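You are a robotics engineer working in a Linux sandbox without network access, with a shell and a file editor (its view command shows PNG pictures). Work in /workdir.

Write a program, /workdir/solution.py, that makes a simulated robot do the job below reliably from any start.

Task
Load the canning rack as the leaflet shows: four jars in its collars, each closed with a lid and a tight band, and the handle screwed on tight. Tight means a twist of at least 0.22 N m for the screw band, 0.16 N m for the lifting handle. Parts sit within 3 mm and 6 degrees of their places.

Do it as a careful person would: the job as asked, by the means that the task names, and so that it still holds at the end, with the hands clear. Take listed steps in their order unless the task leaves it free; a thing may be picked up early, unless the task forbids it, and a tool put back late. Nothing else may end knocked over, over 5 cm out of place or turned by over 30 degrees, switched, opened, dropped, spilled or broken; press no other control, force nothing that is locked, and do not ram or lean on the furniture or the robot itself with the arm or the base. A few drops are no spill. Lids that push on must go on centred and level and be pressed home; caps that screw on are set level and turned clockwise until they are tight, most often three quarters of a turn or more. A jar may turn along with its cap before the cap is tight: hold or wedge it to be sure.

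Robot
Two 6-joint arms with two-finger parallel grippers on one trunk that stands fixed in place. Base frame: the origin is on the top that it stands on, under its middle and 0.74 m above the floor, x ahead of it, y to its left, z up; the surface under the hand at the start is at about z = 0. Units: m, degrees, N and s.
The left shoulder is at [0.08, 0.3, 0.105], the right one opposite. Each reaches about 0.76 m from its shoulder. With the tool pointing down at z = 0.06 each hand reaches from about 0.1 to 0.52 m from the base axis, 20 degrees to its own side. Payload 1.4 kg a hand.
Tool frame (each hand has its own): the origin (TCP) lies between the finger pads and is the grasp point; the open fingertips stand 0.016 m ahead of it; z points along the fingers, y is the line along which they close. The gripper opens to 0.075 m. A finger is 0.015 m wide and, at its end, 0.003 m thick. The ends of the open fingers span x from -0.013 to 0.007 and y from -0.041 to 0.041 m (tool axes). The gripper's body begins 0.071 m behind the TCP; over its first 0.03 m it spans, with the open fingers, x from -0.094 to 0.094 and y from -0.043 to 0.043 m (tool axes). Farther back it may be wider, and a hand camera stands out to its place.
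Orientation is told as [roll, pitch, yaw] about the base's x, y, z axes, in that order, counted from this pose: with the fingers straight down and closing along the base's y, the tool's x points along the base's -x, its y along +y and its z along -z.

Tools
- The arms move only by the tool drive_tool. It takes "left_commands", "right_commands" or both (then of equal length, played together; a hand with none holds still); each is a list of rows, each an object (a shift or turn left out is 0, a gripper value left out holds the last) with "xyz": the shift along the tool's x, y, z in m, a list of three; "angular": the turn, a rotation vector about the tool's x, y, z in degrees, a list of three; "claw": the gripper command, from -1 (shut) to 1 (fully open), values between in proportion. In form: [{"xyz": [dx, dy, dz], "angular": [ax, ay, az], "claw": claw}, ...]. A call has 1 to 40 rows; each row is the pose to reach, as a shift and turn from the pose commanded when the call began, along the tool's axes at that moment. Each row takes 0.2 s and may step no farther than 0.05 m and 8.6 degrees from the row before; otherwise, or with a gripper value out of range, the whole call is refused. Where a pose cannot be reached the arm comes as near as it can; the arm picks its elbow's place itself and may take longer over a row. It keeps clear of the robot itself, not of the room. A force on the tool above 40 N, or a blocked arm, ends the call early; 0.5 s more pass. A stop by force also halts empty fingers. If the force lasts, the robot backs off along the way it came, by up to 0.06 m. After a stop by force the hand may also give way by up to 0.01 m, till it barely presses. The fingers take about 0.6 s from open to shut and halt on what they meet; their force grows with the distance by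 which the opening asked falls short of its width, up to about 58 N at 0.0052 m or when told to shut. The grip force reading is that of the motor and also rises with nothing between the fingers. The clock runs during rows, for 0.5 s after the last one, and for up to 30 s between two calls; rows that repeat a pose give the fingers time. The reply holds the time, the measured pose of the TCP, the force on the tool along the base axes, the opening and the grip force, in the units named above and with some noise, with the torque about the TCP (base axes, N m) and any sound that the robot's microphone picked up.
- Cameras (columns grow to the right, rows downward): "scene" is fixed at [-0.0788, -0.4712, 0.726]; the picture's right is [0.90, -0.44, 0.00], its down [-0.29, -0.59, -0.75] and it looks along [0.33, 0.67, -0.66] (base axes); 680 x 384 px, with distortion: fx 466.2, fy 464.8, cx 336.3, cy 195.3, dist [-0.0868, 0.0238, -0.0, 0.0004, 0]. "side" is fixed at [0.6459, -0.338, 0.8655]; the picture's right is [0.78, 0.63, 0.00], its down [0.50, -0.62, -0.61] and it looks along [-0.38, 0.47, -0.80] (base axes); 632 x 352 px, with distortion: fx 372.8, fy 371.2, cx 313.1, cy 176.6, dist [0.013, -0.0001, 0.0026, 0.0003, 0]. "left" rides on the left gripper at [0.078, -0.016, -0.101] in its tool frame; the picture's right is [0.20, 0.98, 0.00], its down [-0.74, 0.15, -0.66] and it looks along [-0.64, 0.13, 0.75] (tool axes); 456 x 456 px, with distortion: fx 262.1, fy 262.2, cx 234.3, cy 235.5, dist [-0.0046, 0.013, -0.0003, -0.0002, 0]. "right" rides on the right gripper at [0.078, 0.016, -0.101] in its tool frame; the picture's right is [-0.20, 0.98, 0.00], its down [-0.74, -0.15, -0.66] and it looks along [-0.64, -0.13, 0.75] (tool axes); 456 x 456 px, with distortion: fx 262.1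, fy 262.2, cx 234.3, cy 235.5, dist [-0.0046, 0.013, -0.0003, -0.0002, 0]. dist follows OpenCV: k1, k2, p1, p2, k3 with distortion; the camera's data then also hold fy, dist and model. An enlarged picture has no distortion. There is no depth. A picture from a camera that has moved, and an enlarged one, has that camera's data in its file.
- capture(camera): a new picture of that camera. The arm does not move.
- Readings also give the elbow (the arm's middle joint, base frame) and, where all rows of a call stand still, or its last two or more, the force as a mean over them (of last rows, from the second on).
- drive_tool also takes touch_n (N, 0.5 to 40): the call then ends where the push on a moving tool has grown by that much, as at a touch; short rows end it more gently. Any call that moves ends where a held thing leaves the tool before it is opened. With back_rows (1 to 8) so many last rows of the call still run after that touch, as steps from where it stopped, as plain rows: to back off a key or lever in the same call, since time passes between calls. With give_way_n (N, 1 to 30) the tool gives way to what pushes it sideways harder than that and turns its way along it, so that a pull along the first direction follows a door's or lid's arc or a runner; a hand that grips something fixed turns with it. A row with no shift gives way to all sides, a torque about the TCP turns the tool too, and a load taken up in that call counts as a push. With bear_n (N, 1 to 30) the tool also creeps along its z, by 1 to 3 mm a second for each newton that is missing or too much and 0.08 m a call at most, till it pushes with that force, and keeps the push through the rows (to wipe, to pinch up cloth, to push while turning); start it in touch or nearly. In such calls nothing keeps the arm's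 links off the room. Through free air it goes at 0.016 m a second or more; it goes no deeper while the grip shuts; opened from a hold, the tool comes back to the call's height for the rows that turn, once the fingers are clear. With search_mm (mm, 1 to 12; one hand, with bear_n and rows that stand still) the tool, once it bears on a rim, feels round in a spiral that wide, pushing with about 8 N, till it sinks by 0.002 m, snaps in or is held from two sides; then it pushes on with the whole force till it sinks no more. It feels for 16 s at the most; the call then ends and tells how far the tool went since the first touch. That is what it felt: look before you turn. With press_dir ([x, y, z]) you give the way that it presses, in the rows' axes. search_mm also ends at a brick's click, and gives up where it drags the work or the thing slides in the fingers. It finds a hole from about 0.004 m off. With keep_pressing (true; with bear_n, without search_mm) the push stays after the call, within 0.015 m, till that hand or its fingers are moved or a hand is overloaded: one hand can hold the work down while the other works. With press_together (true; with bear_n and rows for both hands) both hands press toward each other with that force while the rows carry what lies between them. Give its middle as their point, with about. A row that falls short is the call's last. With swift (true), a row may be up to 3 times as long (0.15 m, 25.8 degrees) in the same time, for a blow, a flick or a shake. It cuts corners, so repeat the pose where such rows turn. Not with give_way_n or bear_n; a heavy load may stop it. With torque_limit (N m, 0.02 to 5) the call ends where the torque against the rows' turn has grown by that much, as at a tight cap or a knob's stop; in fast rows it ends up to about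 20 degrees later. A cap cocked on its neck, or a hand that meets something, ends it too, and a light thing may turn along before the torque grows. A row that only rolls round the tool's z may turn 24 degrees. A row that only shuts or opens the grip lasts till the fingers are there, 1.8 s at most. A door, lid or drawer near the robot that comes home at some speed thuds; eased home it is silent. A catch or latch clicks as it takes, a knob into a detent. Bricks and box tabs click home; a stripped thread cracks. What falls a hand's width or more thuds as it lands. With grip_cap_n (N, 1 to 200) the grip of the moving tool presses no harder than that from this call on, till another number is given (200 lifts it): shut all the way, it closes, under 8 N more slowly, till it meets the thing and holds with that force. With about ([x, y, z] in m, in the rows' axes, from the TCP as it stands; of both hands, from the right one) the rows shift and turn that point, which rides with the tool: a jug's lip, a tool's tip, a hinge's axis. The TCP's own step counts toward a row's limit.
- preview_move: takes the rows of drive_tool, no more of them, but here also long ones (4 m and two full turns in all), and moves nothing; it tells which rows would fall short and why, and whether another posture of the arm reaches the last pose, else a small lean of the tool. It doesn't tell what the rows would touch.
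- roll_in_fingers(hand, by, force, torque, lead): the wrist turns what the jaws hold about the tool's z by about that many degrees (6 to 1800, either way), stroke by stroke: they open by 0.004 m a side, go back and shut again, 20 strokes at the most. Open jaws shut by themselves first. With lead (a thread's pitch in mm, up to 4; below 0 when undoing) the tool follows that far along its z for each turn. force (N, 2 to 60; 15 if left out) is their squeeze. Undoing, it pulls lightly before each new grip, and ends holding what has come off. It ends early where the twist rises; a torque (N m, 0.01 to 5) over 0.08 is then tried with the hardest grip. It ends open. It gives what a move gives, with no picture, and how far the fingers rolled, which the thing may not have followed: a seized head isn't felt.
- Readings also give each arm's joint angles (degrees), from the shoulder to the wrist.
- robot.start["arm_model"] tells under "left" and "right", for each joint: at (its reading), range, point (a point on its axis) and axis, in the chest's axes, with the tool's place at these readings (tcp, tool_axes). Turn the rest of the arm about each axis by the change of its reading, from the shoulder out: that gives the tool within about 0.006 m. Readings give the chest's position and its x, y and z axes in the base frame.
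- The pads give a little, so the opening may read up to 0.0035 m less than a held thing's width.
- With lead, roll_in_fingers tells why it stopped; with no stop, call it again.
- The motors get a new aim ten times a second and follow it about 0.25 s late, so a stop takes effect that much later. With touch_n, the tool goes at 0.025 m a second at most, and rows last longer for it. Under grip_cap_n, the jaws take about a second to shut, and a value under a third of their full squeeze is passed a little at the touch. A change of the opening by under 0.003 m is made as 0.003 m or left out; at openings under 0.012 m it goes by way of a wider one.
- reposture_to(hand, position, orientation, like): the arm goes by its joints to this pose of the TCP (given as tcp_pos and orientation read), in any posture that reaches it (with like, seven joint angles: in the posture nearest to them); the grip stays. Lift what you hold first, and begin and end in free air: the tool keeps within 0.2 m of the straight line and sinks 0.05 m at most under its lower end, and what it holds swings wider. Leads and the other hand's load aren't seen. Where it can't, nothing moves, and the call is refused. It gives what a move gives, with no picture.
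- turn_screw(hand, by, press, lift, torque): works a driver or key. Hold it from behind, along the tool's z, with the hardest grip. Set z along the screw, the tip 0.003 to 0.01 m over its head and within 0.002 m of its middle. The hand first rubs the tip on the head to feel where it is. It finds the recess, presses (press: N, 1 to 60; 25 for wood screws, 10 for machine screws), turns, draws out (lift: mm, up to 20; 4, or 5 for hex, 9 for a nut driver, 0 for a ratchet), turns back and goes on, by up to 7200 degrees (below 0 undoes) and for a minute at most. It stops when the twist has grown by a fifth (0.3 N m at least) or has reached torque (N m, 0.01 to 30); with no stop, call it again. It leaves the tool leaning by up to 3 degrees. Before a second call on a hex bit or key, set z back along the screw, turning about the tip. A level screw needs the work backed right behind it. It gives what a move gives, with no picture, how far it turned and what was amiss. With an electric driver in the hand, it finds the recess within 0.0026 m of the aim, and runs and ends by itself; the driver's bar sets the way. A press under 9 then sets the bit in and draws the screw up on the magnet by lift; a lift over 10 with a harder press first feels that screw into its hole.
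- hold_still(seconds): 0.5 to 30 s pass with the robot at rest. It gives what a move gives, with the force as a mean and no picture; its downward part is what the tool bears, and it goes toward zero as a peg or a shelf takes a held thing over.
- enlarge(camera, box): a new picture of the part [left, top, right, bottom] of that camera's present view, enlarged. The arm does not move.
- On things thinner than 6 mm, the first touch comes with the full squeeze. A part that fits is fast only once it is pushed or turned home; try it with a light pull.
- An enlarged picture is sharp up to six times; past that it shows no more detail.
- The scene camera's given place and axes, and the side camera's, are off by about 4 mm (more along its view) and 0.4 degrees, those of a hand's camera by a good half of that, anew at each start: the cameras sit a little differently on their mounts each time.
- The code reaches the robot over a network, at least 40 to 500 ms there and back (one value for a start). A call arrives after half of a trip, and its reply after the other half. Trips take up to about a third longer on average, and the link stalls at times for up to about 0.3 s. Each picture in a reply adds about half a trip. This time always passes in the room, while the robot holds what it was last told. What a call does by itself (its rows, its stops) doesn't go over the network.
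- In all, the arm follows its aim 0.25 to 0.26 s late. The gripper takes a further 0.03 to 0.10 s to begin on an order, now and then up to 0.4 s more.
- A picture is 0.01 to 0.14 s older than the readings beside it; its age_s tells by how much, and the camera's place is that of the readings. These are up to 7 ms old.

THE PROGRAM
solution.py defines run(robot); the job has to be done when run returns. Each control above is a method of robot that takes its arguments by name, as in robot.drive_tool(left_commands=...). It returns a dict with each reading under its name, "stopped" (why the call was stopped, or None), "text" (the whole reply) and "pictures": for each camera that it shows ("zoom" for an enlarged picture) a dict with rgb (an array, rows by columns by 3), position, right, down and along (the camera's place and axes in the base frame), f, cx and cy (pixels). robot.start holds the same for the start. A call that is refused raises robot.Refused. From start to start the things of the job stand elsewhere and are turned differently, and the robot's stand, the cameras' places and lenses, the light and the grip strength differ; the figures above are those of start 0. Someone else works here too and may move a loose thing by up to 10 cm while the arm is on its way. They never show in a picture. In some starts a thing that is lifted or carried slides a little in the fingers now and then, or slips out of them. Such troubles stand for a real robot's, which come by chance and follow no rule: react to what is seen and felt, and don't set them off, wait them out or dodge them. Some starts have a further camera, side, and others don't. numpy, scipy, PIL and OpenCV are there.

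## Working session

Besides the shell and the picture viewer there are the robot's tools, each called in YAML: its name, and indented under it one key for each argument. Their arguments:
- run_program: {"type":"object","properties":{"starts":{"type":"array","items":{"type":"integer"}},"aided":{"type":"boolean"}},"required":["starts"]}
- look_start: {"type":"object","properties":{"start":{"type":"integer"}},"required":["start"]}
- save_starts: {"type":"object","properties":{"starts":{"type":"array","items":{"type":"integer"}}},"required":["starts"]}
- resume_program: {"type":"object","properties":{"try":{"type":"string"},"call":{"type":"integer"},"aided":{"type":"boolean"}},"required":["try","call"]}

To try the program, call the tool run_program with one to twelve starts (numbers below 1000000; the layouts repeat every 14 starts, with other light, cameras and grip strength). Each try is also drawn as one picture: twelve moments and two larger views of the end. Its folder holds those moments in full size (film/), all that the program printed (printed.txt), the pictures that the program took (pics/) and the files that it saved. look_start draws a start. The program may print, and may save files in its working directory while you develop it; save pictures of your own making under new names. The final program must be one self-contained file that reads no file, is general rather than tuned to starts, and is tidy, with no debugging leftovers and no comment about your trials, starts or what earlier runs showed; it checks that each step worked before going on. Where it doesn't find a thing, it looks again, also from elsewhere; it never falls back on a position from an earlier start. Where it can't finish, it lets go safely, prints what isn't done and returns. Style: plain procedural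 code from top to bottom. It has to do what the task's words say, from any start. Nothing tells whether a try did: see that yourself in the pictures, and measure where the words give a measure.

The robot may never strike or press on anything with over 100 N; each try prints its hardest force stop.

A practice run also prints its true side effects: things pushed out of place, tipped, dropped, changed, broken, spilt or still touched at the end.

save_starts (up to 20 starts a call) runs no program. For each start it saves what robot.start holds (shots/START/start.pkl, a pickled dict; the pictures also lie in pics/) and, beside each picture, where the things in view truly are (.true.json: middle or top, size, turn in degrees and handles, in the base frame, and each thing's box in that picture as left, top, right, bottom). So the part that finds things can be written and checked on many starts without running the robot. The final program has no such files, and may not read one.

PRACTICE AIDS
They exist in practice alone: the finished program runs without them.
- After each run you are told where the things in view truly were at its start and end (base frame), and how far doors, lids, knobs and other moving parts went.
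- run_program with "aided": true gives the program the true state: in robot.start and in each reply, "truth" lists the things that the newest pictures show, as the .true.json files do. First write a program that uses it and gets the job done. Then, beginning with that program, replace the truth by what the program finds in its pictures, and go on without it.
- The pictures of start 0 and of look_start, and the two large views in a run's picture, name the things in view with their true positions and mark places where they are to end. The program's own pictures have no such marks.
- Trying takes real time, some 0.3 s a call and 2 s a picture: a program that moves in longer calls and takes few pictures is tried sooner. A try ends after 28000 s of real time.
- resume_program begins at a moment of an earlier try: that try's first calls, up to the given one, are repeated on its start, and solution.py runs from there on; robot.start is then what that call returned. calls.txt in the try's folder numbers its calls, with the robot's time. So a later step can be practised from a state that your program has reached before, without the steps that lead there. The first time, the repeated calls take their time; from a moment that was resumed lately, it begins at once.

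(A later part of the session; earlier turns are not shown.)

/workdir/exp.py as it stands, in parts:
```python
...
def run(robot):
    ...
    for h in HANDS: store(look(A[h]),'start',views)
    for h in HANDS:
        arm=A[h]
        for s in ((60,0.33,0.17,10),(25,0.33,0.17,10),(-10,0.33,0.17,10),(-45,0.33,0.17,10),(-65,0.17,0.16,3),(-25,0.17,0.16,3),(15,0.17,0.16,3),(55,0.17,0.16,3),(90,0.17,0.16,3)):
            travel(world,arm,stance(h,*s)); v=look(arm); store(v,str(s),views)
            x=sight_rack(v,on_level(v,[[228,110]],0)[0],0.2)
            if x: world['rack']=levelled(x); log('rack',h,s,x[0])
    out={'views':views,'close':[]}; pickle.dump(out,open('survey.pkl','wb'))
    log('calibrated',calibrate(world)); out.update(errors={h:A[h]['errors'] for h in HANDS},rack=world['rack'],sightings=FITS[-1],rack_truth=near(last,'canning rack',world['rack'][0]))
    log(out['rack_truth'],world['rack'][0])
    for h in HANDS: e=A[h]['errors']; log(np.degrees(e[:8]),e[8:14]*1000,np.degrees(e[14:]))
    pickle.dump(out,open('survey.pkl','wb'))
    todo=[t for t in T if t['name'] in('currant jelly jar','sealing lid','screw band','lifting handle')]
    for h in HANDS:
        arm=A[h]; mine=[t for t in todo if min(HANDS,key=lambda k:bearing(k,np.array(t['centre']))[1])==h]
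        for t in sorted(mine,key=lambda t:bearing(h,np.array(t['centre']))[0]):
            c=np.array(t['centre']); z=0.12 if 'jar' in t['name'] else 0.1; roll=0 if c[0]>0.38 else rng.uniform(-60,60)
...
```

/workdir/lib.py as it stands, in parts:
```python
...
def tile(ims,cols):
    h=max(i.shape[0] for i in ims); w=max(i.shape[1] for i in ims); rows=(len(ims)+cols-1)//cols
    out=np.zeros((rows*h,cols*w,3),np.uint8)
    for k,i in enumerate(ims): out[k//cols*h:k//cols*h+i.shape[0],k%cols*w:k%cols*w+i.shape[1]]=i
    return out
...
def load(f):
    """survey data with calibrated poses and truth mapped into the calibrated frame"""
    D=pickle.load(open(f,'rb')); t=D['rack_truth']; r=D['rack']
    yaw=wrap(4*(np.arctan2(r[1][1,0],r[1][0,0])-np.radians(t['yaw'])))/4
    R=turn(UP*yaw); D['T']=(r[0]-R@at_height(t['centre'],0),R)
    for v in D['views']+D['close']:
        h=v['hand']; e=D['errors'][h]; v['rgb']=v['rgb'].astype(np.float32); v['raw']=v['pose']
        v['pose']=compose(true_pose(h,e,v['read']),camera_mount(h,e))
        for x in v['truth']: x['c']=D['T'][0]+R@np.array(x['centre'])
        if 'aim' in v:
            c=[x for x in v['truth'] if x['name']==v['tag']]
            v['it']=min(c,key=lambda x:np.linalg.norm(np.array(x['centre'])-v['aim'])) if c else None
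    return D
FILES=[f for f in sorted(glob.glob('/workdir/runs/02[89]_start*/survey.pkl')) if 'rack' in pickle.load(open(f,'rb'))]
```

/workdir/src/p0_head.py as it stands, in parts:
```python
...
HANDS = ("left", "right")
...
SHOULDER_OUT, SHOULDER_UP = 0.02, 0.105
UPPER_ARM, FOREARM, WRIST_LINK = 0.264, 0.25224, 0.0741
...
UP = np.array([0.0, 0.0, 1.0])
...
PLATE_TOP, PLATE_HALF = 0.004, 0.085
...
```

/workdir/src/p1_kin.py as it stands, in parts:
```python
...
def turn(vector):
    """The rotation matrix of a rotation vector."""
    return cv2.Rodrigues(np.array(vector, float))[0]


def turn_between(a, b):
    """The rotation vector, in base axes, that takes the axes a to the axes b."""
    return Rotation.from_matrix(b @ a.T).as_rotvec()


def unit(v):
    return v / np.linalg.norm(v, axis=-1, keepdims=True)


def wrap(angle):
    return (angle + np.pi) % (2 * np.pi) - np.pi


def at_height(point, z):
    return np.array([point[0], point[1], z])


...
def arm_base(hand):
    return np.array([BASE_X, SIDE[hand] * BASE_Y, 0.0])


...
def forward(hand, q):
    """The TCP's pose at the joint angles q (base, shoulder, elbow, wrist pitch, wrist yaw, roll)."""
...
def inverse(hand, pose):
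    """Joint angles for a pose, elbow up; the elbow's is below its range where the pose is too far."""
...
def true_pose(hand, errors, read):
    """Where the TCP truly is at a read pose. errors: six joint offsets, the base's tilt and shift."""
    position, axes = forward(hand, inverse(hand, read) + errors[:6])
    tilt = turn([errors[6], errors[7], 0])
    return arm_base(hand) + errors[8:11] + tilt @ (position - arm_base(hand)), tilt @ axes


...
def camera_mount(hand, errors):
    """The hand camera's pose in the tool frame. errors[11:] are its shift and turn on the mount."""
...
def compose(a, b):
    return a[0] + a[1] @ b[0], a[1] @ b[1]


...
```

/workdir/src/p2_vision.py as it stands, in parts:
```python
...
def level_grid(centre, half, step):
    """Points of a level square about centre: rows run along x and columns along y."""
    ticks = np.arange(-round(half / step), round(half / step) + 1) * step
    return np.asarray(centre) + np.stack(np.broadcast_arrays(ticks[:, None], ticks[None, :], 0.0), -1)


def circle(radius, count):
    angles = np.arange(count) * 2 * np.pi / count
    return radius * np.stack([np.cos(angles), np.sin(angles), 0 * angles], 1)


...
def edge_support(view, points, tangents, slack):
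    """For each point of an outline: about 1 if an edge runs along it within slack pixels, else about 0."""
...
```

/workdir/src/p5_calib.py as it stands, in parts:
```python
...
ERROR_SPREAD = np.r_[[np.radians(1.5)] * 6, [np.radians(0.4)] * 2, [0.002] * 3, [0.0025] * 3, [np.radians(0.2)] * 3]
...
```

View /workdir/tmp/a.png

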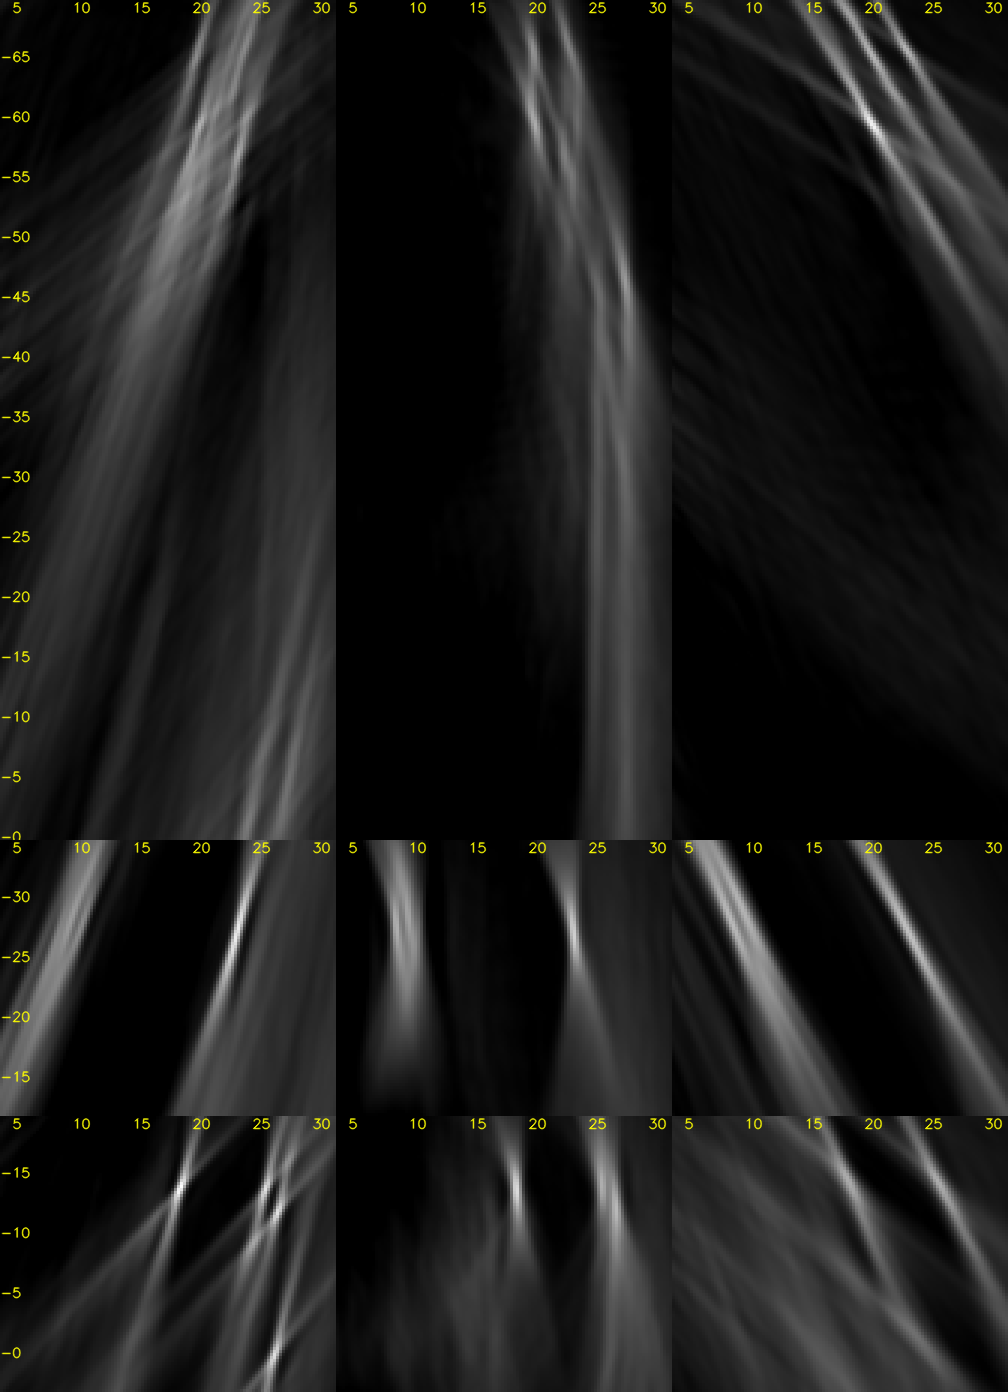

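```bash
cd /workdir; cat > t25.py <<'E'
from lib import *
init={'jar':[(0.020,0.0595)],'lid':[(0.0232,0.027)],'band':[(0.0185,0.014),(0.0255,0.014)]}
for f in FILES:
    D=load(f); s_=f[-14:-11]+' '
    for v in D['close']:
        n=v['tag'].split()[-1]
        if not v.get('zoom') or n not in init or not v['it']: continue
        C=init[n]; c=at_height(v['it']['c'],0); p=c.copy(); u=circle(1,48); tg=np.cross(UP,u)
        for half,step,sl in((0.02,0.001,4),(0.0012,0.0002,2)):
            g=level_grid(p,half,step).reshape(-1,3)
            s=sum(edge_support(v,g[:,None]+u*r+UP*z,tg,sl).mean(1) for r,z in C)/len(C); p=g[s.argmax()]
        d=c-v['pose'][0]; w=unit(at_height(d,0))
        s_+=f"{v['hand'][0]}{n[0]} {(p-c)@w*1000:.1f},{(p-c)@np.cross(UP,w)*1000:.1f} ({s.max():.1f}) "
    print(s_)
E
time python3 t25.py
```

```text
107 lb -0.8,-0.3 (0.6) ll -0.9,-0.8 (0.4) lj 2.7,-0.7 (0.7) lj 2.1,-1.2 (0.6) lj 0.8,0.0 (0.6) lb 1.4,-0.6 (0.6) ll 4.3,-0.3 (0.5) lb -4.0,-1.1 (0.4) ll 4.0,0.8 (0.4) lj 1.8,2.7 (0.6) rb -12.3,0.8 (0.7) rl -3.7,7.2 (1.0) 
110 lj 0.1,0.8 (0.7) lb 0.7,0.9 (0.6) lb 1.9,1.3 (0.5) ll 1.8,0.9 (0.5) lb 0.4,2.5 (0.6) lj 4.8,0.6 (0.6) ll 5.0,1.3 (0.5) rl -5.3,-2.3 (0.8) rl -1.5,-4.1 (0.9) rb -2.2,-3.1 (0.8) rj -4.8,1.0 (0.9) rj -1.8,0.3 (0.7) 
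112 lb -1.0,-2.2 (0.6) lj -1.8,-0.7 (0.7) lb 2.8,0.9 (0.5) lb -0.7,2.1 (0.6) lj 2.7,2.9 (0.7) ll 3.8,-1.8 (0.4) ll 5.4,0.4 (0.4) lj 4.5,-2.3 (0.7) rl -0.2,-3.3 (0.7) rb -2.6,0.6 (0.9) rj 2.2,0.6 (0.7) rl -3.3,-1.6 (0.7) 
113 lj 1.3,-1.5 (0.6) lb 0.0,0.0 (0.6) ll 0.5,-0.3 (0.6) lb 0.1,0.8 (0.6) lb 4.1,2.6 (0.4) lj 8.2,2.1 (0.6) lj 3.3,-1.3 (0.7) ll 7.2,3.1 (0.4) ll -7.5,9.5 (0.3) rb -4.6,2.5 (0.8) rl -3.9,-1.0 (0.9) rj -4.7,1.9 (0.8) 
115 lb 1.9,-1.8 (0.6) lj -0.4,-0.9 (0.6) lj 1.6,3.3 (0.6) lb 3.5,4.1 (0.4) lj -1.4,3.9 (0.6) lb -1.2,4.2 (0.6) ll 3.2,5.5 (0.5) ll 1.7,8.4 (0.4) rb -15.9,-8.2 (0.7) rj -12.7,1.0 (0.7) rl -13.0,6.9 (0.9) rl -12.0,0.6 (0.9) 
116 lj 1.5,1.3 (0.7) lb -0.3,-1.4 (0.5) ll 1.3,0.2 (0.6) lb 1.2,0.9 (0.5) lj 3.3,-0.0 (0.7) ll 1.9,0.9 (0.5) lb 2.8,-3.9 (0.5) rj -5.4,1.6 (0.7) rb -11.5,-0.9 (0.9) rl -1.1,8.3 (0.8) rl -5.9,-1.9 (0.8) rj 1.8,6.9 (0.6) 
118 lj 2.9,-3.9 (0.6) lj 1.9,-2.6 (0.6) lj -3.6,0.1 (0.7) lb -4.1,2.5 (0.7) ll -4.2,1.3 (0.6) ll -5.9,-1.5 (0.5) lb 7.3,7.2 (0.5) rl 0.8,-2.3 (0.7) rb -2.0,-1.3 (0.9) rl -1.7,-1.4 (0.8) rj -1.0,-0.5 (0.6) rb -2.0,0.5 (0.5) 
119 lj 0.2,-1.3 (0.6) lj 0.8,2.3 (0.7) lj -2.8,-0.1 (0.6) lb -2.2,1.9 (0.7) lj -0.0,2.9 (0.7) ll -3.6,2.3 (0.5) lb 2.0,4.9 (0.5) ll 4.2,5.5 (0.5) rl 3.6,-1.0 (0.6) rl -0.3,-3.4 (0.7) rb 0.7,-0.4 (0.9) rb -1.3,-3.1 (0.7) 
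120 lj -2.0,1.7 (0.7) lj -0.2,2.5 (0.6) lj 3.3,2.8 (0.6) lb 0.4,1.8 (0.8) lb -2.1,3.3 (0.8) ll -2.4,2.9 (0.8) ll 1.2,2.8 (0.6) rb -8.6,-5.1 (0.9) rb -5.4,-5.5 (0.9) rl -3.8,3.7 (0.8) rl -4.1,-0.7 (0.9) rj -4.4,2.1 (0.7) 
123 lb 0.6,-1.5 (0.6) ll -0.2,-1.3 (0.6) lj 1.3,-0.3 (0.7) lj 11.1,0.9 (0.6) lj 1.7,0.8 (0.7) lb 5.9,0.8 (0.4) ll 3.1,0.7 (0.4) ll 7.5,0.9 (0.4) lb 3.5,-1.8 (0.5) rb 2.5,-0.5 (0.5) rj -2.6,-0.7 (0.7) rl -0.6,-1.6 (0.7) 
125 lb -1.2,-0.4 (0.6) lj 5.9,1.4 (0.7) lj -0.6,1.1 (0.7) lb 1.6,0.6 (0.5) ll -1.0,1.5 (0.6) ll 3.1,3.6 (0.5) rj -5.6,-2.6 (0.6) rl -5.8,-3.2 (0.7) rl -5.1,-1.6 (0.8) rj -4.0,-2.2 (0.8) rb -4.0,0.5 (0.9) rb -1.0,2.8 (0.6) 
real	0m14.752s
user	0m14.495s
sys	0m0.910s
```

```bash
cd /workdir; cat > t26.py <<'E'
from lib import *
init={'jar':[(0.020,0.0595)],'lid':[(0.0232,0.027)],'band':[(0.0185,0.014),(0.0255,0.014)]}
OUT={}
for f in FILES:
    D=load(f); s_=f[-14:-11]+' '; OUT[f]=[]
    for i,v in enumerate(D['close']):
        n=v['tag'].split()[-1]
        if not v.get('zoom') or n not in init or not v['it']: continue
        C=init[n]; c=at_height(v['it']['c'],0); p=c.copy(); u=circle(1,48); tg=np.cross(UP,u); ray=unit(c+UP*C[0][1]-v['pose'][0])
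        for half,step,sl,dz in((0.02,0.001,4,[0]),(0.002,0.0005,3,np.arange(-6,7)*0.003),(0.0006,0.0002,1.5,np.arange(-6,7)*0.0005)):
            g=(level_grid(p,half,step).reshape(-1,1,3)+np.array(dz)[:,None]*ray).reshape(-1,3)
            s=sum(edge_support(v,g[:,None]+u*r+UP*z,tg,sl).mean(1) for r,z in C)/len(C); p=g[s.argmax()]
        d=c-v['pose'][0]; w=unit(at_height(d,0))
        s_+=f"{v['hand'][0]}{n[0]} {(p-c)@w*1000:.0f},{(p-c)@np.cross(UP,w)*1000:.0f},{p[2]*1000:.1f} ({s.max():.1f}) "
        OUT[f].append(dict(hand=v['hand'],read=v['read'],kind=n,cam=(p+UP*C[0][1]-v['pose'][0])@v['pose'][1],true=at_height(v['it']['centre'],C[0][1]),score=s.max(),i=i))
    print(s_)
pickle.dump(OUT,open('tmp/marks.pkl','wb'))
E
time python3 t26.py
```

```text
107 lb -2,-0,4.1 (0.9) ll -3,-2,5.9 (0.9) lj -1,-1,4.5 (0.8) lj -9,-1,7.2 (0.6) lj -2,0,4.1 (0.8) lb -1,-0,6.6 (0.8) ll 1,-1,5.4 (0.9) lb -1,-1,-4.7 (0.4) ll 1,0,5.9 (0.9) lj -1,3,9.4 (0.8) rb -10,1,-2.6 (0.9) rl -4,7,0.9 (0.9) 
110 lj -1,1,2.3 (0.8) lb -2,1,3.2 (0.9) lb -1,1,3.8 (0.9) ll 0,2,4.6 (0.9) lb -0,2,3.3 (0.8) lj -1,1,4.1 (0.7) ll 2,0,5.9 (0.9) rl -6,-2,1.8 (0.9) rl -2,-4,1.8 (0.9) rb -3,-3,2.3 (0.9) rj -5,1,0.4 (0.8) rj -4,0,3.5 (0.8) 
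112 lb -2,-2,4.2 (0.9) lj -3,-1,2.8 (0.8) lb -2,0,4.2 (0.9) lb -2,2,4.2 (0.8) lj -1,3,12.0 (0.8) ll -0,-2,6.4 (0.9) ll 1,1,7.8 (0.9) lj 0,-2,11.7 (0.8) rl -1,-3,2.8 (0.9) rb -3,1,0.7 (0.9) rj -3,-0,4.7 (0.8) rl -4,-1,2.8 (0.9) 
113 lj -1,-1,3.6 (0.8) lb -1,-0,4.2 (0.9) ll -1,-1,3.5 (0.9) lb -4,1,4.1 (0.9) lb -3,2,5.8 (0.9) lj -3,1,7.0 (0.7) lj -1,-1,11.1 (0.9) ll 1,2,9.5 (0.9) ll -7,10,-0.5 (0.3) rb -5,3,0.0 (0.8) rl -4,-1,0.9 (0.9) rj -14,2,15.5 (0.6) 
115 lb 0,-2,4.5 (0.9) lj -2,-1,7.5 (0.9) lj -10,3,7.2 (0.6) lb -2,4,6.0 (0.8) lj -4,4,8.9 (0.9) lb -3,4,4.1 (0.8) ll -1,5,5.4 (0.9) ll -1,7,6.3 (0.9) rb -15,-8,-2.7 (0.9) rj -12,1,-0.6 (0.7) rl -13,7,-0.4 (0.9) rl -12,1,-0.9 (0.9) 
116 lj -2,1,4.9 (0.8) lb -2,-2,5.6 (0.8) ll 0,0,3.7 (0.9) lb -2,1,3.9 (0.8) lj 1,-0,9.1 (0.8) ll 1,1,4.2 (0.9) lb 0,-4,7.2 (0.9) rj -10,1,3.5 (0.7) rb -10,-1,-1.3 (0.9) rl -2,8,2.7 (0.9) rl -6,-2,1.8 (0.9) rj -0,7,9.0 (0.8) 
118 lj 0,-4,8.5 (0.9) lj -0,-2,8.6 (0.8) lj -5,0,2.2 (0.9) lb -5,2,3.2 (0.8) ll -6,2,4.1 (1.0) ll -7,-1,4.1 (0.9) lb 3,7,7.8 (0.9) rl -0,-2,2.7 (0.9) rb -3,-1,1.3 (0.9) rl -3,-1,2.3 (0.9) rj -4,-1,9.8 (0.8) rb -4,1,6.9 (0.8) 
119 lj -2,-1,3.9 (0.8) lj 0,2,0.3 (0.7) lj -5,-0,3.5 (0.8) lb -4,2,4.1 (0.8) lj -2,3,1.1 (0.6) ll -5,3,4.4 (0.9) lb -4,6,5.8 (0.9) ll 1,4,6.4 (0.9) rl 2,-2,4.1 (0.9) rl -2,-3,3.2 (0.9) rb -1,-0,1.4 (0.9) rb -2,-3,3.2 (0.8) 
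120 lj -1,2,-0.9 (0.6) lj -3,2,3.5 (0.7) lj -4,2,6.3 (0.8) lb -1,2,3.2 (0.8) lb -3,3,2.7 (0.9) ll -4,3,3.1 (0.9) ll -0,3,3.6 (0.9) rb -7,-5,-1.3 (0.9) rb -6,-5,0.9 (0.8) rl -5,4,2.3 (0.9) rl -5,-1,1.8 (0.9) rj -6,2,3.1 (0.8) 
123 lb -1,-2,5.0 (0.8) ll -3,-1,4.1 (0.9) lj -3,0,3.5 (0.7) lj -2,0,11.2 (0.9) lj -1,1,4.1 (0.8) lb -1,1,7.8 (0.9) ll 0,2,7.4 (0.9) ll 1,1,9.6 (0.9) lb 1,-2,6.9 (0.8) rb 1,-1,4.2 (0.9) rj -12,-1,6.8 (0.6) rl -2,-2,2.8 (1.0) 
125 lb -3,-1,4.1 (0.9) lj -4,1,7.8 (0.8) lj -1,1,0.3 (0.7) lb -3,1,4.9 (0.9) ll -3,2,4.0 (0.9) ll -1,3,5.4 (0.9) rj -8,-2,7.0 (0.8) rl -7,-3,2.7 (0.9) rl -6,-2,2.7 (0.9) rj -4,-2,0.9 (0.7) rb -5,0,1.3 (0.9) rb -3,3,4.6 (0.9) 
real	0m18.291s
user	0m18.190s
sys	0m0.787s
```

```bash
cd /workdir; cat > t27.py <<'E'
from lib import *
M=pickle.load(open('tmp/marks.pkl','rb')); K=['jar','lid','band']
DS={f:pickle.load(open(f,'rb')) for f in FILES}
for D in DS.values(): D.pop('views'); D.pop('close')
def res(D,marks,h,e,sc,rack):
    out=[]; mount=camera_mount(h,e); S=[]
    for read,seen in D['sightings'][h]:
        p,A=compose(compose(true_pose(h,e,read),mount),seen); tw=turn_between(rack[1],A); tw[2]=wrap(4*tw[2])/4
        S+=[(p-rack[0])/0.0007,tw/np.radians(0.25)]
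    for m in marks:
        if m['hand']!=h or m['score']<0.78: continue
        c=compose(true_pose(h,e,m['read']),mount); out.append((c[0]+c[1]@(m['cam']*(1+sc[K.index(m['kind'])]))-m['true']))
    return np.concatenate(S),np.array(out).reshape(-1,3)
for f,D in DS.items():
    t=D['rack_truth']; rack=(at_height(t['centre'],0),turn(UP*np.radians(t['yaw'])))
    def F(x):
        o=[x[34:]/0.03]
        for k,h in enumerate(HANDS):
            e=x[17*k:17*k+17]; s,m=res(D,M[f],h,e,x[34:],rack); o+=[e/ERROR_SPREAD,s,m.ravel()/0.0008]
        return np.concatenate(o)
    sc=np.r_[ERROR_SPREAD,ERROR_SPREAD,[0.01]*3]; r=least_squares(F,0*sc,x_scale=sc,loss='soft_l1',f_scale=2)
    print(f[-14:-11],'scale%',r.x[34:]*100,'rack off',(D['rack'][0]-rack[0])*1000)
    for k,h in enumerate(HANDS):
        e=r.x[17*k:17*k+17]; s,m=res(D,M[f],h,e,r.x[34:],rack); e0=D['errors'][h]
        print('  ',h[0],'rms',np.sqrt((m**2).mean(0)).round(4)*1000,'S %.1f'%np.sqrt((s**2).mean()),np.degrees(e[:8]).round(1),(e[8:14]*1000).round(1),'| was',np.degrees(e0[:8]).round(1),(e0[8:14]*1000).round(1))
E
time python3 t27.py | sed 's/  */ /g'
```

```text
107 scale% [2.68 2.199 2.025] rack off [-4.219 3.864 0. ]
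 l rms [0.5 0.5 1.1] S 0.5 [ 0.2 0.3 0.3 1. 0.6 2.8 -0.1 -1. ] [ 6.6 -1.5 -1.5 4. -1.1 -1.9] | was [ 0.9 -0.5 -0.2 1.3 0.6 2.5 -0. -0. ] [ 0.1 -0.2 -2. 3.9 -0.6 -1.5]
 r rms [0.5 0.5 0.9] S 0.5 [-0.3 1. -0.1 0.8 -0.5 1.1 -0.5 -0.7] [ 2.5 -2.8 -0.4 1.1 0.4 -4.5] | was [-0.2 0.2 0.8 0.8 -0.5 0.2 -0.3 -0.2] [-0.1 0.2 0.2 0.9 1.5 0.2]
110 scale% [1.532 2.162 1.784] rack off [-11.613 5.1 0. ]
 l rms [0.2 0.5 0.3] S 0.8 [-0.9 0. 0.5 3.8 -3.5 -1.8 -0.1 -0.4] [18.3 -4.2 -5.3 3.6 -0.2 -1.6] | was [ 0.9 -0.2 0.2 3.8 -3.4 -1.8 0.4 -0.2] [ 0.4 -0.2 -6.1 3.5 0.1 -2. ]
 r rms [0.6 0.4 0.2] S 0.5 [ 0.2 1. 0.2 -0.1 -0. 0.8 -0.3 -0.8] [ 2.8 -1.8 -0.3 4.4 0.4 -3.6] | was [ 1.6 1. 0.2 -0.1 0.4 0.3 -0.2 -0.4] [-0.4 0.2 0.4 4.3 0.7 -2.8]
112 scale% [3.881 2.054 1.924] rack off [-7.417 -0.995 0. ]
 l rms [0.5 0.6 1.1] S 0.6 [-0.4 0.3 0.6 1.6 -1. 0.6 -0.3 -0.7] [ 9.8 -1.5 -3.4 -2.5 -1.6 -0.8] | was [-0.1 -0.2 0.7 1.1 -0.6 0.6 0.4 -0.1] [ 0.2 -1. -2. -2. -1.5 -1.7]
 r rms [0.3 1.3 0.4] S 0.6 [ 1.2 0.7 0.5 0.3 4. -3.5 -0.8 -1. ] [ 4.5 3.5 -1.3 -0.5 0.5 -3.5] | was [ 1.7 0.9 0.8 0.1 4.4 -3.4 -0.5 -0.9] [-0.2 1. 0.8 -0.3 0.1 -1.3]
113 scale% [2.984 2.401 2.388] rack off [-4.527 4.268 0. ]
 l rms [0.4 0.6 1.7] S 0.5 [-0.9 0.6 0.5 0.8 -3.7 -1.4 -0.4 -0.8] [ 7.5 -4.4 -2.2 2.3 -0.9 1.1] | was [-0. -0.1 0.7 0.4 -3.3 -1.1 0.3 -0.2] [ 0.1 -0.9 -1.4 2.1 -0.8 -0.5]
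 r rms [0.6 0.5 1.1] S 0.5 [ 0.3 0.1 0.1 -0. 0.6 0.9 -0.5 -0.4] [ 1. -2.3 1. 2.1 3. -2.8] | was [ 0.9 -0.2 0.4 0. 0.9 0.7 -0.2 -0.2] [-0.1 0.9 1. 2. 3.4 -0.7]
115 scale% [4.18 1.379 1.512] rack off [7.204 3.202 0. ]
 l rms [0.8 0.6 0.5] S 0.6 [-0.4 1.2 -0.5 -0.7 -1.4 -3.6 -0.1 -1.2] [-2.4 0.7 -0.6 -1. -3.2 2. ] | was [ 1. 0.3 -0.3 -1.3 -1.4 -3.1 0.2 -0.2] [-0.1 0.4 0.4 -1.4 -2.9 0.9]
 r rms [0.4 0.7 0.5] S 0.4 [-0.3 1.4 0.2 -0.3 -1.7 5.2 -0.5 -0.9] [ 2.3 -7.1 -0.3 -2. 1. -1.1] | was [-1.4 1.3 0.4 -0.3 -1.8 3. -0.1 -0. ] [ 0.1 -0.4 -0.2 -1.9 3.6 0.4]
116 scale% [3.572 1.681 2.258] rack off [-13.033 6.564 0. ]
 l rms [0.8 0.7 1.1] S 0.7 [-0.1 0.1 1.1 2.7 0.2 0.9 -0.1 -0.5] [17. 0.6 -2.2 0.8 -0.7 -2.1] | was [ 1.6 -0.1 1.3 2.3 0.4 0.7 0.2 0. ] [ 0.3 0.5 -1.8 0.8 -0.3 -4.1]
 r rms [0.4 0.7 0.9] S 0.6 [-0.4 -0.1 0.8 0.2 -1.1 1.3 -0.6 -0.6] [ 4.2 -2.5 -1.3 2.1 -3.2 -1.1] | was [ 0.6 0.2 0.6 0.2 -1.1 0.1 -0.1 -0. ] [-0.3 -0.5 0.2 2.2 -1.8 -0.4]
118 scale% [3.892 2.068 2.545] rack off [0.244 2.31 0. ]
 l rms [0.3 0.6 1.5] S 0.5 [ 0.4 0.8 0.5 0.4 1. -2.1 0.2 -1.2] [ 4.8 2.4 -0.5 1. 2.2 -2.8] | was [ 1. -0.3 0.8 0.1 0.5 -1.5 0.3 -0.1] [ 0.3 0.5 -0.4 0.7 1.5 -3.8]
 r rms [0.4 0.7 1.3] S 0.6 [ 0.3 0.6 0.3 -0.5 0.6 0.4 -0.4 -0.8] [ 0.3 -1.3 -1.3 -0.3 1.4 -2.3] | was [ 0.6 0.7 0.2 -0.6 1.1 0.4 -0.2 -0.3] [-0.3 -0.5 0.5 -0.1 1.8 -1.4]
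119 scale% [2.222 2.107 1.881] rack off [10.741 -4.378 0. ]
 l rms [0.3 0.6 0.4] S 0.5 [ 0.1 0.5 0.2 -3.1 1. 2.4 -0.1 -0.9] [-10.4 -0.2 -1. 0.5 0.5 -2.1] | was [-0.5 -0.2 -0.6 -2.7 1.1 3. 0.3 -0.2] [-0.1 0.2 -1. 0.8 0.3 -0. ]
 r rms [0.5 0.8 0.5] S 0.6 [ 0.5 0.2 0.3 -1.2 1.3 -1. -0. -0.3] [-2.6 1. -0.4 -3.3 -0.8 -1.9] | was [-0.3 0.3 0.2 -1.4 1.7 -0.6 -0.1 0. ] [ 0.1 -0.2 0.6 -3. -1.1 -1.8]
120 scale% [3.159 1.62 1.383] rack off [13.952 -2.47 0. ]
 l rms [0.7 0.4 0.8] S 0.6 [-0.3 0.7 0. -3.8 0.3 0.8 0.2 -0.5] [-14.6 0.7 -1.3 -4.9 -0.4 -2. ] | was [-0.6 0.9 -0.8 -3.3 0.5 1.2 0.3 -0.5] [-0.3 1.4 -1. -4.7 -0.4 0.8]
 r rms [0.3 0.3 0.3] S 0.5 [-0. 0.3 0.3 -0.9 -0.4 5.5 -0.2 -0.8] [-0.3 -3.9 -1.3 2.1 0.6 -3.8] | was [-1.7 0.4 0.3 -1.2 0. 4.6 -0.1 -0.2] [ 0.3 -1.4 0. 2.4 1.3 -3.5]
123 scale% [2.011 2.053 2.133] rack off [-7.071 -0.771 0. ]
 l rms [0.4 0.4 1.8] S 0.6 [-0.3 0.8 0.3 1.1 -0.6 4. -0.2 -0.6] [ 7.8 -2.7 -1.7 1. -0.6 -1.7] | was [-0.5 -0.2 0.2 1.2 -0.3 4. 0.4 -0.1] [-0. -0.4 -2.2 0.4 -0.4 -1.6]
 r rms [0.2 0.8 0.4] S 0.6 [ 0.3 1. 0.2 1.2 2.3 -0.2 -0.2 -0.4] [ 6.3 2.5 -0.6 -1. -1.3 -0.2] | was [ 0.5 0.8 0.3 1.1 2.4 0.2 -0.3 -0.5] [ 0. 0.4 0.3 -1.2 -1.9 1.2]
125 scale% [4.144 1.909 2.167] rack off [ 6.397 -0.495 0. ]
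 l rms [0.2 0.7 0.3] S 0.5 [-0.5 0.7 -0.1 -1.4 -1.7 -0.5 -0. -0.8] [-4.4 -0.4 -1.2 3.6 0.8 -0.8] | was [-0.4 0.3 -0.2 -1.5 -1.7 -0.5 0.4 -0.5] [-0.1 0.3 -0.5 3.6 1. -0.8]
 r rms [0.6 0.8 0.3] S 0.5 [-0.1 1. 0.1 -0.7 -0.3 1.4 -0.1 -1. ] [-1.4 -1.5 -0.8 -0.6 1.3 -1.6] | was [-0.4 0.5 0.2 -0.9 0.2 1. -0.2 -0.2] [ 0.1 -0.3 -0.1 -0.5 1.6 -1.7]
real	0m21.028s
user	0m20.100s
sys	0m0.880s
```

```bash
cd /workdir; cat > t28.py <<'E'
from lib import *
from scipy.sparse import lil_matrix
M=pickle.load(open('tmp/marks.pkl','rb')); K=['jar','lid','band']
DS={f:pickle.load(open(f,'rb')) for f in FILES}
for D in DS.values(): D.pop('views'); D.pop('close')
pickle.dump(DS,open('tmp/ds.pkl','wb'))
SP=ERROR_SPREAD.copy(); SP[8:11]=0.01,0.004,0.002; SP[:3]=np.radians(0.6)
def tp(h,e,read,g):
    q=inverse(h,read); w=forward(h,q)[0]-arm_base(h); r=np.hypot(w[0],w[1]); el=SHOULDER_OUT+UPPER_ARM*np.sin(q[1])
    e=e.copy(); e[1]+=g[0]*r; e[2]+=g[1]*(r-el); e[3]+=g[2]*np.sin(q[1]+q[2]+q[3]); return true_pose(h,e,read)
def res(D,marks,h,e,G,rack):
    out=[]; mount=camera_mount(h,e); S=[]; sc=G[:3]
    for read,seen in D['sightings'][h]:
        seen=((seen[0]+seen[1]@[0,0,PLATE_TOP])*(1+G[3])-seen[1]@[0,0,PLATE_TOP+G[4]],seen[1])
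        p,A=compose(compose(tp(h,e,read,G[5:]),mount),seen); tw=turn_between(rack[1],A); tw[2]=wrap(4*tw[2])/4
        S+=[(p-rack[0])/0.0006,tw/np.radians(0.2)]
    for m in marks:
        if m['hand']!=h or m['score']<0.8 or m['kind']=='jar': continue
        c=compose(tp(h,e,m['read'],G[5:]),mount); out.append((c[0]+c[1]@(m['cam']*(1+sc[K.index(m['kind'])]))-m['true']))
    return np.concatenate(S),np.array(out).reshape(-1,3)
keys=[(f,h) for f in DS for h in HANDS]
for free in ([0,1,2],[0,1,2,3,4],[0,1,2,3,4,5,6,7]):
    gs=np.array([.03,.03,.03,.01,.002,.05,.05,.05]); mask=np.isin(np.arange(8),free)
    def parts(x):
        G=x[:8]*mask; o=[x[:8]/gs]
        for k,(f,h) in enumerate(keys):
            t=DS[f]['rack_truth']; rack=(at_height(t['centre'],0),turn(UP*np.radians(t['yaw'])))
            e=x[8+17*k:25+17*k]; s,m=res(DS[f],M[f],h,e,G,rack); o.append(np.r_[e/SP,s,m.ravel()/0.0008])
        return o
    sc=np.r_[gs,np.tile(SP,len(keys))]; n=[len(p) for p in parts(0*sc)]; J=lil_matrix((sum(n),len(sc))); J[:,:8]=1; a=n[0]
    for k,c in enumerate(n[1:]): J[a:a+c,8+17*k:25+17*k]=1; a+=c
    r=least_squares(lambda x:np.concatenate(parts(x)),0*sc,x_scale=sc,jac_sparsity=J,loss='soft_l1',f_scale=2,max_nfev=12,tr_options=dict(atol=1e-10,btol=1e-10))
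    E=r.x[8:].reshape(-1,2,17)*np.r_[[180/np.pi]*8,[1000]*6,[180/np.pi]*3]
    print('cost',r.cost,'G',r.x[:8]*[100,100,100,100,1000,57.3,57.3,57.3])
    for k in(0,1): print(' mean',E[:,k].mean(0).round(1),'\n sd',E[:,k].std(0).round(1))
E
time python3 t28.py | sed 's/  */ /g'
```

```text
cost 582.1986758176586 G [0. 1.979 1.85 0. 0. 0. 0. 0. ]
 mean [-0.3 0. 0.2 0.3 -0.9 0.2 0. -0.2 2.5 -1. -0.5 0.7 -0.5 0.3 -0. -0. 0. ] 
 sd [0.2 0.1 0.3 2. 1.4 2.1 0.1 0.1 9.8 1.6 0.3 2.4 1.1 0.5 0. 0.1 0. ]
 mean [ 0.2 0.3 0.1 0.2 0.7 0.9 -0.3 -0.2 0.5 -0.8 -0.3 0.1 0.9 -0.4 -0. -0. 0. ] 
 sd [0.3 0.2 0.1 0.6 1.3 2.4 0.1 0.2 2.5 2.1 0.2 1.7 1.2 0.3 0. 0. 0. ]
cost 453.0482612111056 G [-0. 1.776 1.619 -0.925 2.03 0. 0. 0. ]
 mean [-0.3 0. 0.2 0.3 -1. 0.2 -0. -0.2 2.8 -1.3 -0.5 0.2 -0.4 0.5 -0. -0. 0. ] 
 sd [0.2 0.1 0.4 2. 1.4 2.1 0.1 0.1 9.9 1.7 0.3 2.5 1.1 0.5 0. 0.1 0. ]
 mean [ 0.1 0.3 0.1 0.2 0.8 0.9 -0.3 -0.2 0.5 -0.3 -0.2 -0.4 0.7 -0.2 -0. -0. 0. ] 
 sd [0.3 0.2 0.1 0.6 1.4 2.4 0.2 0.2 2.6 2.3 0.2 1.8 1.3 0.5 0. 0. 0. ]
cost 270.7691735265581 G [-0. 1.61 1.44 -0.856 0.912 1.285 0.419 0.165]
 mean [-0.2 0. 0.2 0.3 -0.7 0.3 -0. -0.8 3.7 -1.2 -1.2 -0.1 -0.3 1. -0.1 -0.1 0. ] 
 sd [ 0.3 0.2 0.3 2.2 1.5 2.2 0.1 0.1 10.2 2. 1.6 2.6 1.2 1.3 0.1 0.1 0. ]
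 mean [ 0.1 -0.2 0.1 0. 0.5 1. -0.3 -0.6 1.6 -0.9 -0.2 -0.1 0.2 0.8 -0.1 -0.1 0. ] 
 sd [0.4 0.3 0.2 0.7 1.6 2.4 0.2 0.3 3.1 3.1 0.8 2.1 1.6 1.7 0.1 0.1 0. ]
real	0m48.220s
user	0m47.806s
sys	0m0.596s
```

```bash
cd /workdir; cat > t29.py <<'E'
from lib import *
M=pickle.load(open('tmp/marks.pkl','rb')); K=['jar','lid','band']; DS=pickle.load(open('tmp/ds.pkl','rb'))
def run(name,SP,MU,G):
    def tp(h,e,read):
        q=inverse(h,read); w=forward(h,q)[0]-arm_base(h); r=np.hypot(w[0],w[1]); el=SHOULDER_OUT+UPPER_ARM*np.sin(q[1])
        e=e.copy(); e[1]+=G[5]*r; e[2]+=G[6]*(r-el); return true_pose(h,e,read)
    ALL=[]; T=[]; FIT=[]
    for f,D in DS.items():
        def F(x):
            rack=(D['rack'][0]+[x[0],x[1],0],turn(UP*x[2])@D['rack'][1]); o=[]
            for k,h in enumerate(HANDS):
                e=x[3+17*k:20+17*k]+MU; o.append((e-MU)/SP[k]); mount=camera_mount(h,e)
                for read,seen in D['sightings'][h]:
                    seen=((seen[0]+seen[1]@[0,0,PLATE_TOP])*(1+G[3])-seen[1]@[0,0,PLATE_TOP+G[4]],seen[1])
                    p,A=compose(compose(tp(h,e,read),mount),seen); tw=turn_between(rack[1],A); tw[2]=wrap(4*tw[2])/4
                    o+=[(p-rack[0])/0.0005,tw/np.radians(0.15)]
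            return np.concatenate(o)
        sc=np.r_[.01,.01,.03,SP[0],SP[1]]; r=least_squares(F,0*sc,x_scale=sc,loss='soft_l1',f_scale=2); FIT.append(np.sqrt(np.mean(r.fun**2)))
        P=[];Q=[]
        for m in M[f]:
            if m['score']<0.8 or m['kind']=='jar': continue
            h=m['hand']; k=HANDS.index(h); e=r.x[3+17*k:20+17*k]+MU; c=compose(tp(h,e,m['read']),camera_mount(h,e))
            P.append(c[0]+c[1]@(m['cam']*(1+G[K.index(m['kind'])]))); Q.append(m['true'])
        P=np.array(P);Q=np.array(Q); a=(P[:,0]+1j*P[:,1]); b=Q[:,0]+1j*Q[:,1]; a-=a.mean(); b-=b.mean(); w=np.vdot(a,b); d=a*w/abs(w)-b
        ALL+=list(np.c_[abs(d),P[:,2]-Q[:,2]]*1000)
    ALL=np.array(ALL); print(name,'xy rms %.1f max %.1f | z mean %.1f sd %.1f max %.1f'%(np.sqrt((ALL[:,0]**2).mean()),ALL[:,0].max(),ALL[:,1].mean(),ALL[:,1].std(),abs(ALL[:,1]).max()),'misfit',np.round(FIT,2))
U=np.r_[[np.pi/180]*8,[.001]*6,[np.pi/180]*3]; Z=np.zeros(17)
run('old',[ERROR_SPREAD]*2,Z,np.array([0,.02,.0185,0,0,0,0]))
sp=np.array([.4,.3,.4,2,1.6,2.4,.2,.2,10,3,1,2.5,1.5,1.5,.15,.15,.1])*U
run('new',[sp]*2,Z,np.array([0,.02,.0185,0,0,0,0]))
mu=np.array([0,.15,.15,0,0,0,-.15,-.2,0,0,0,0,0,0,0,0,0])*U
run('new+scale',[sp]*2,Z,np.array([0,.0178,.0162,-.009,.002,0,0]))
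run('new+scale1',[sp]*2,Z,np.array([0,.0178,.0162,-.009,.001,0,0]))
mu=np.array([0,-.1,.15,0,0,0,-.15,-.7,0,0,-.7,0,0,1,0,0,0])*U
run('new+sag',[sp]*2,mu,np.array([0,.0161,.0144,-.0086,.0009,1.285/57.3,.42/57.3]))
sp2=sp.copy(); sp2[8]=.003
run('new+sag+R',[sp,sp2],mu,np.array([0,.0161,.0144,-.0086,.0009,1.285/57.3,.42/57.3]))
run('new+scale+R',[sp,sp2],Z,np.array([0,.0178,.0162,-.009,.002,0,0]))
E
time python3 t29.py | sed 's/  */ /g'
```

```text
old xy rms 2.6 max 9.4 | z mean 0.6 sd 2.4 max 6.6 misfit [0.59 0.87 0.79 0.66 0.74 0.76 0.61 0.64 0.82 0.66 0.6 ]
new xy rms 2.5 max 5.6 | z mean 0.1 sd 2.3 max 5.8 misfit [0.68 1.02 0.95 0.73 0.86 0.85 0.72 0.66 0.88 0.75 0.69]
new+scale xy rms 2.2 max 5.9 | z mean 0.6 sd 2.3 max 5.8 misfit [0.64 0.9 0.92 0.71 0.88 0.78 0.66 0.65 0.82 0.75 0.64]
new+scale1 xy rms 2.3 max 5.8 | z mean -0.4 sd 2.3 max 6.0 misfit [0.66 0.94 0.93 0.71 0.88 0.8 0.66 0.64 0.82 0.77 0.64]
new+sag xy rms 1.1 max 3.7 | z mean -0.0 sd 1.0 max 3.7 misfit [0.57 0.85 0.79 0.69 0.75 0.79 0.59 0.65 0.74 0.68 0.55]
new+sag+R xy rms 1.1 max 3.8 | z mean -0.0 sd 1.0 max 3.7 misfit [0.57 0.86 0.8 0.69 0.75 0.8 0.6 0.65 0.75 0.68 0.55]
new+scale+R xy rms 2.2 max 5.9 | z mean 0.6 sd 2.3 max 5.8 misfit [0.64 0.9 0.92 0.71 0.88 0.78 0.66 0.65 0.83 0.75 0.64]
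real	3m7.883s
user	2m56.387s
sys	0m0.341s
```

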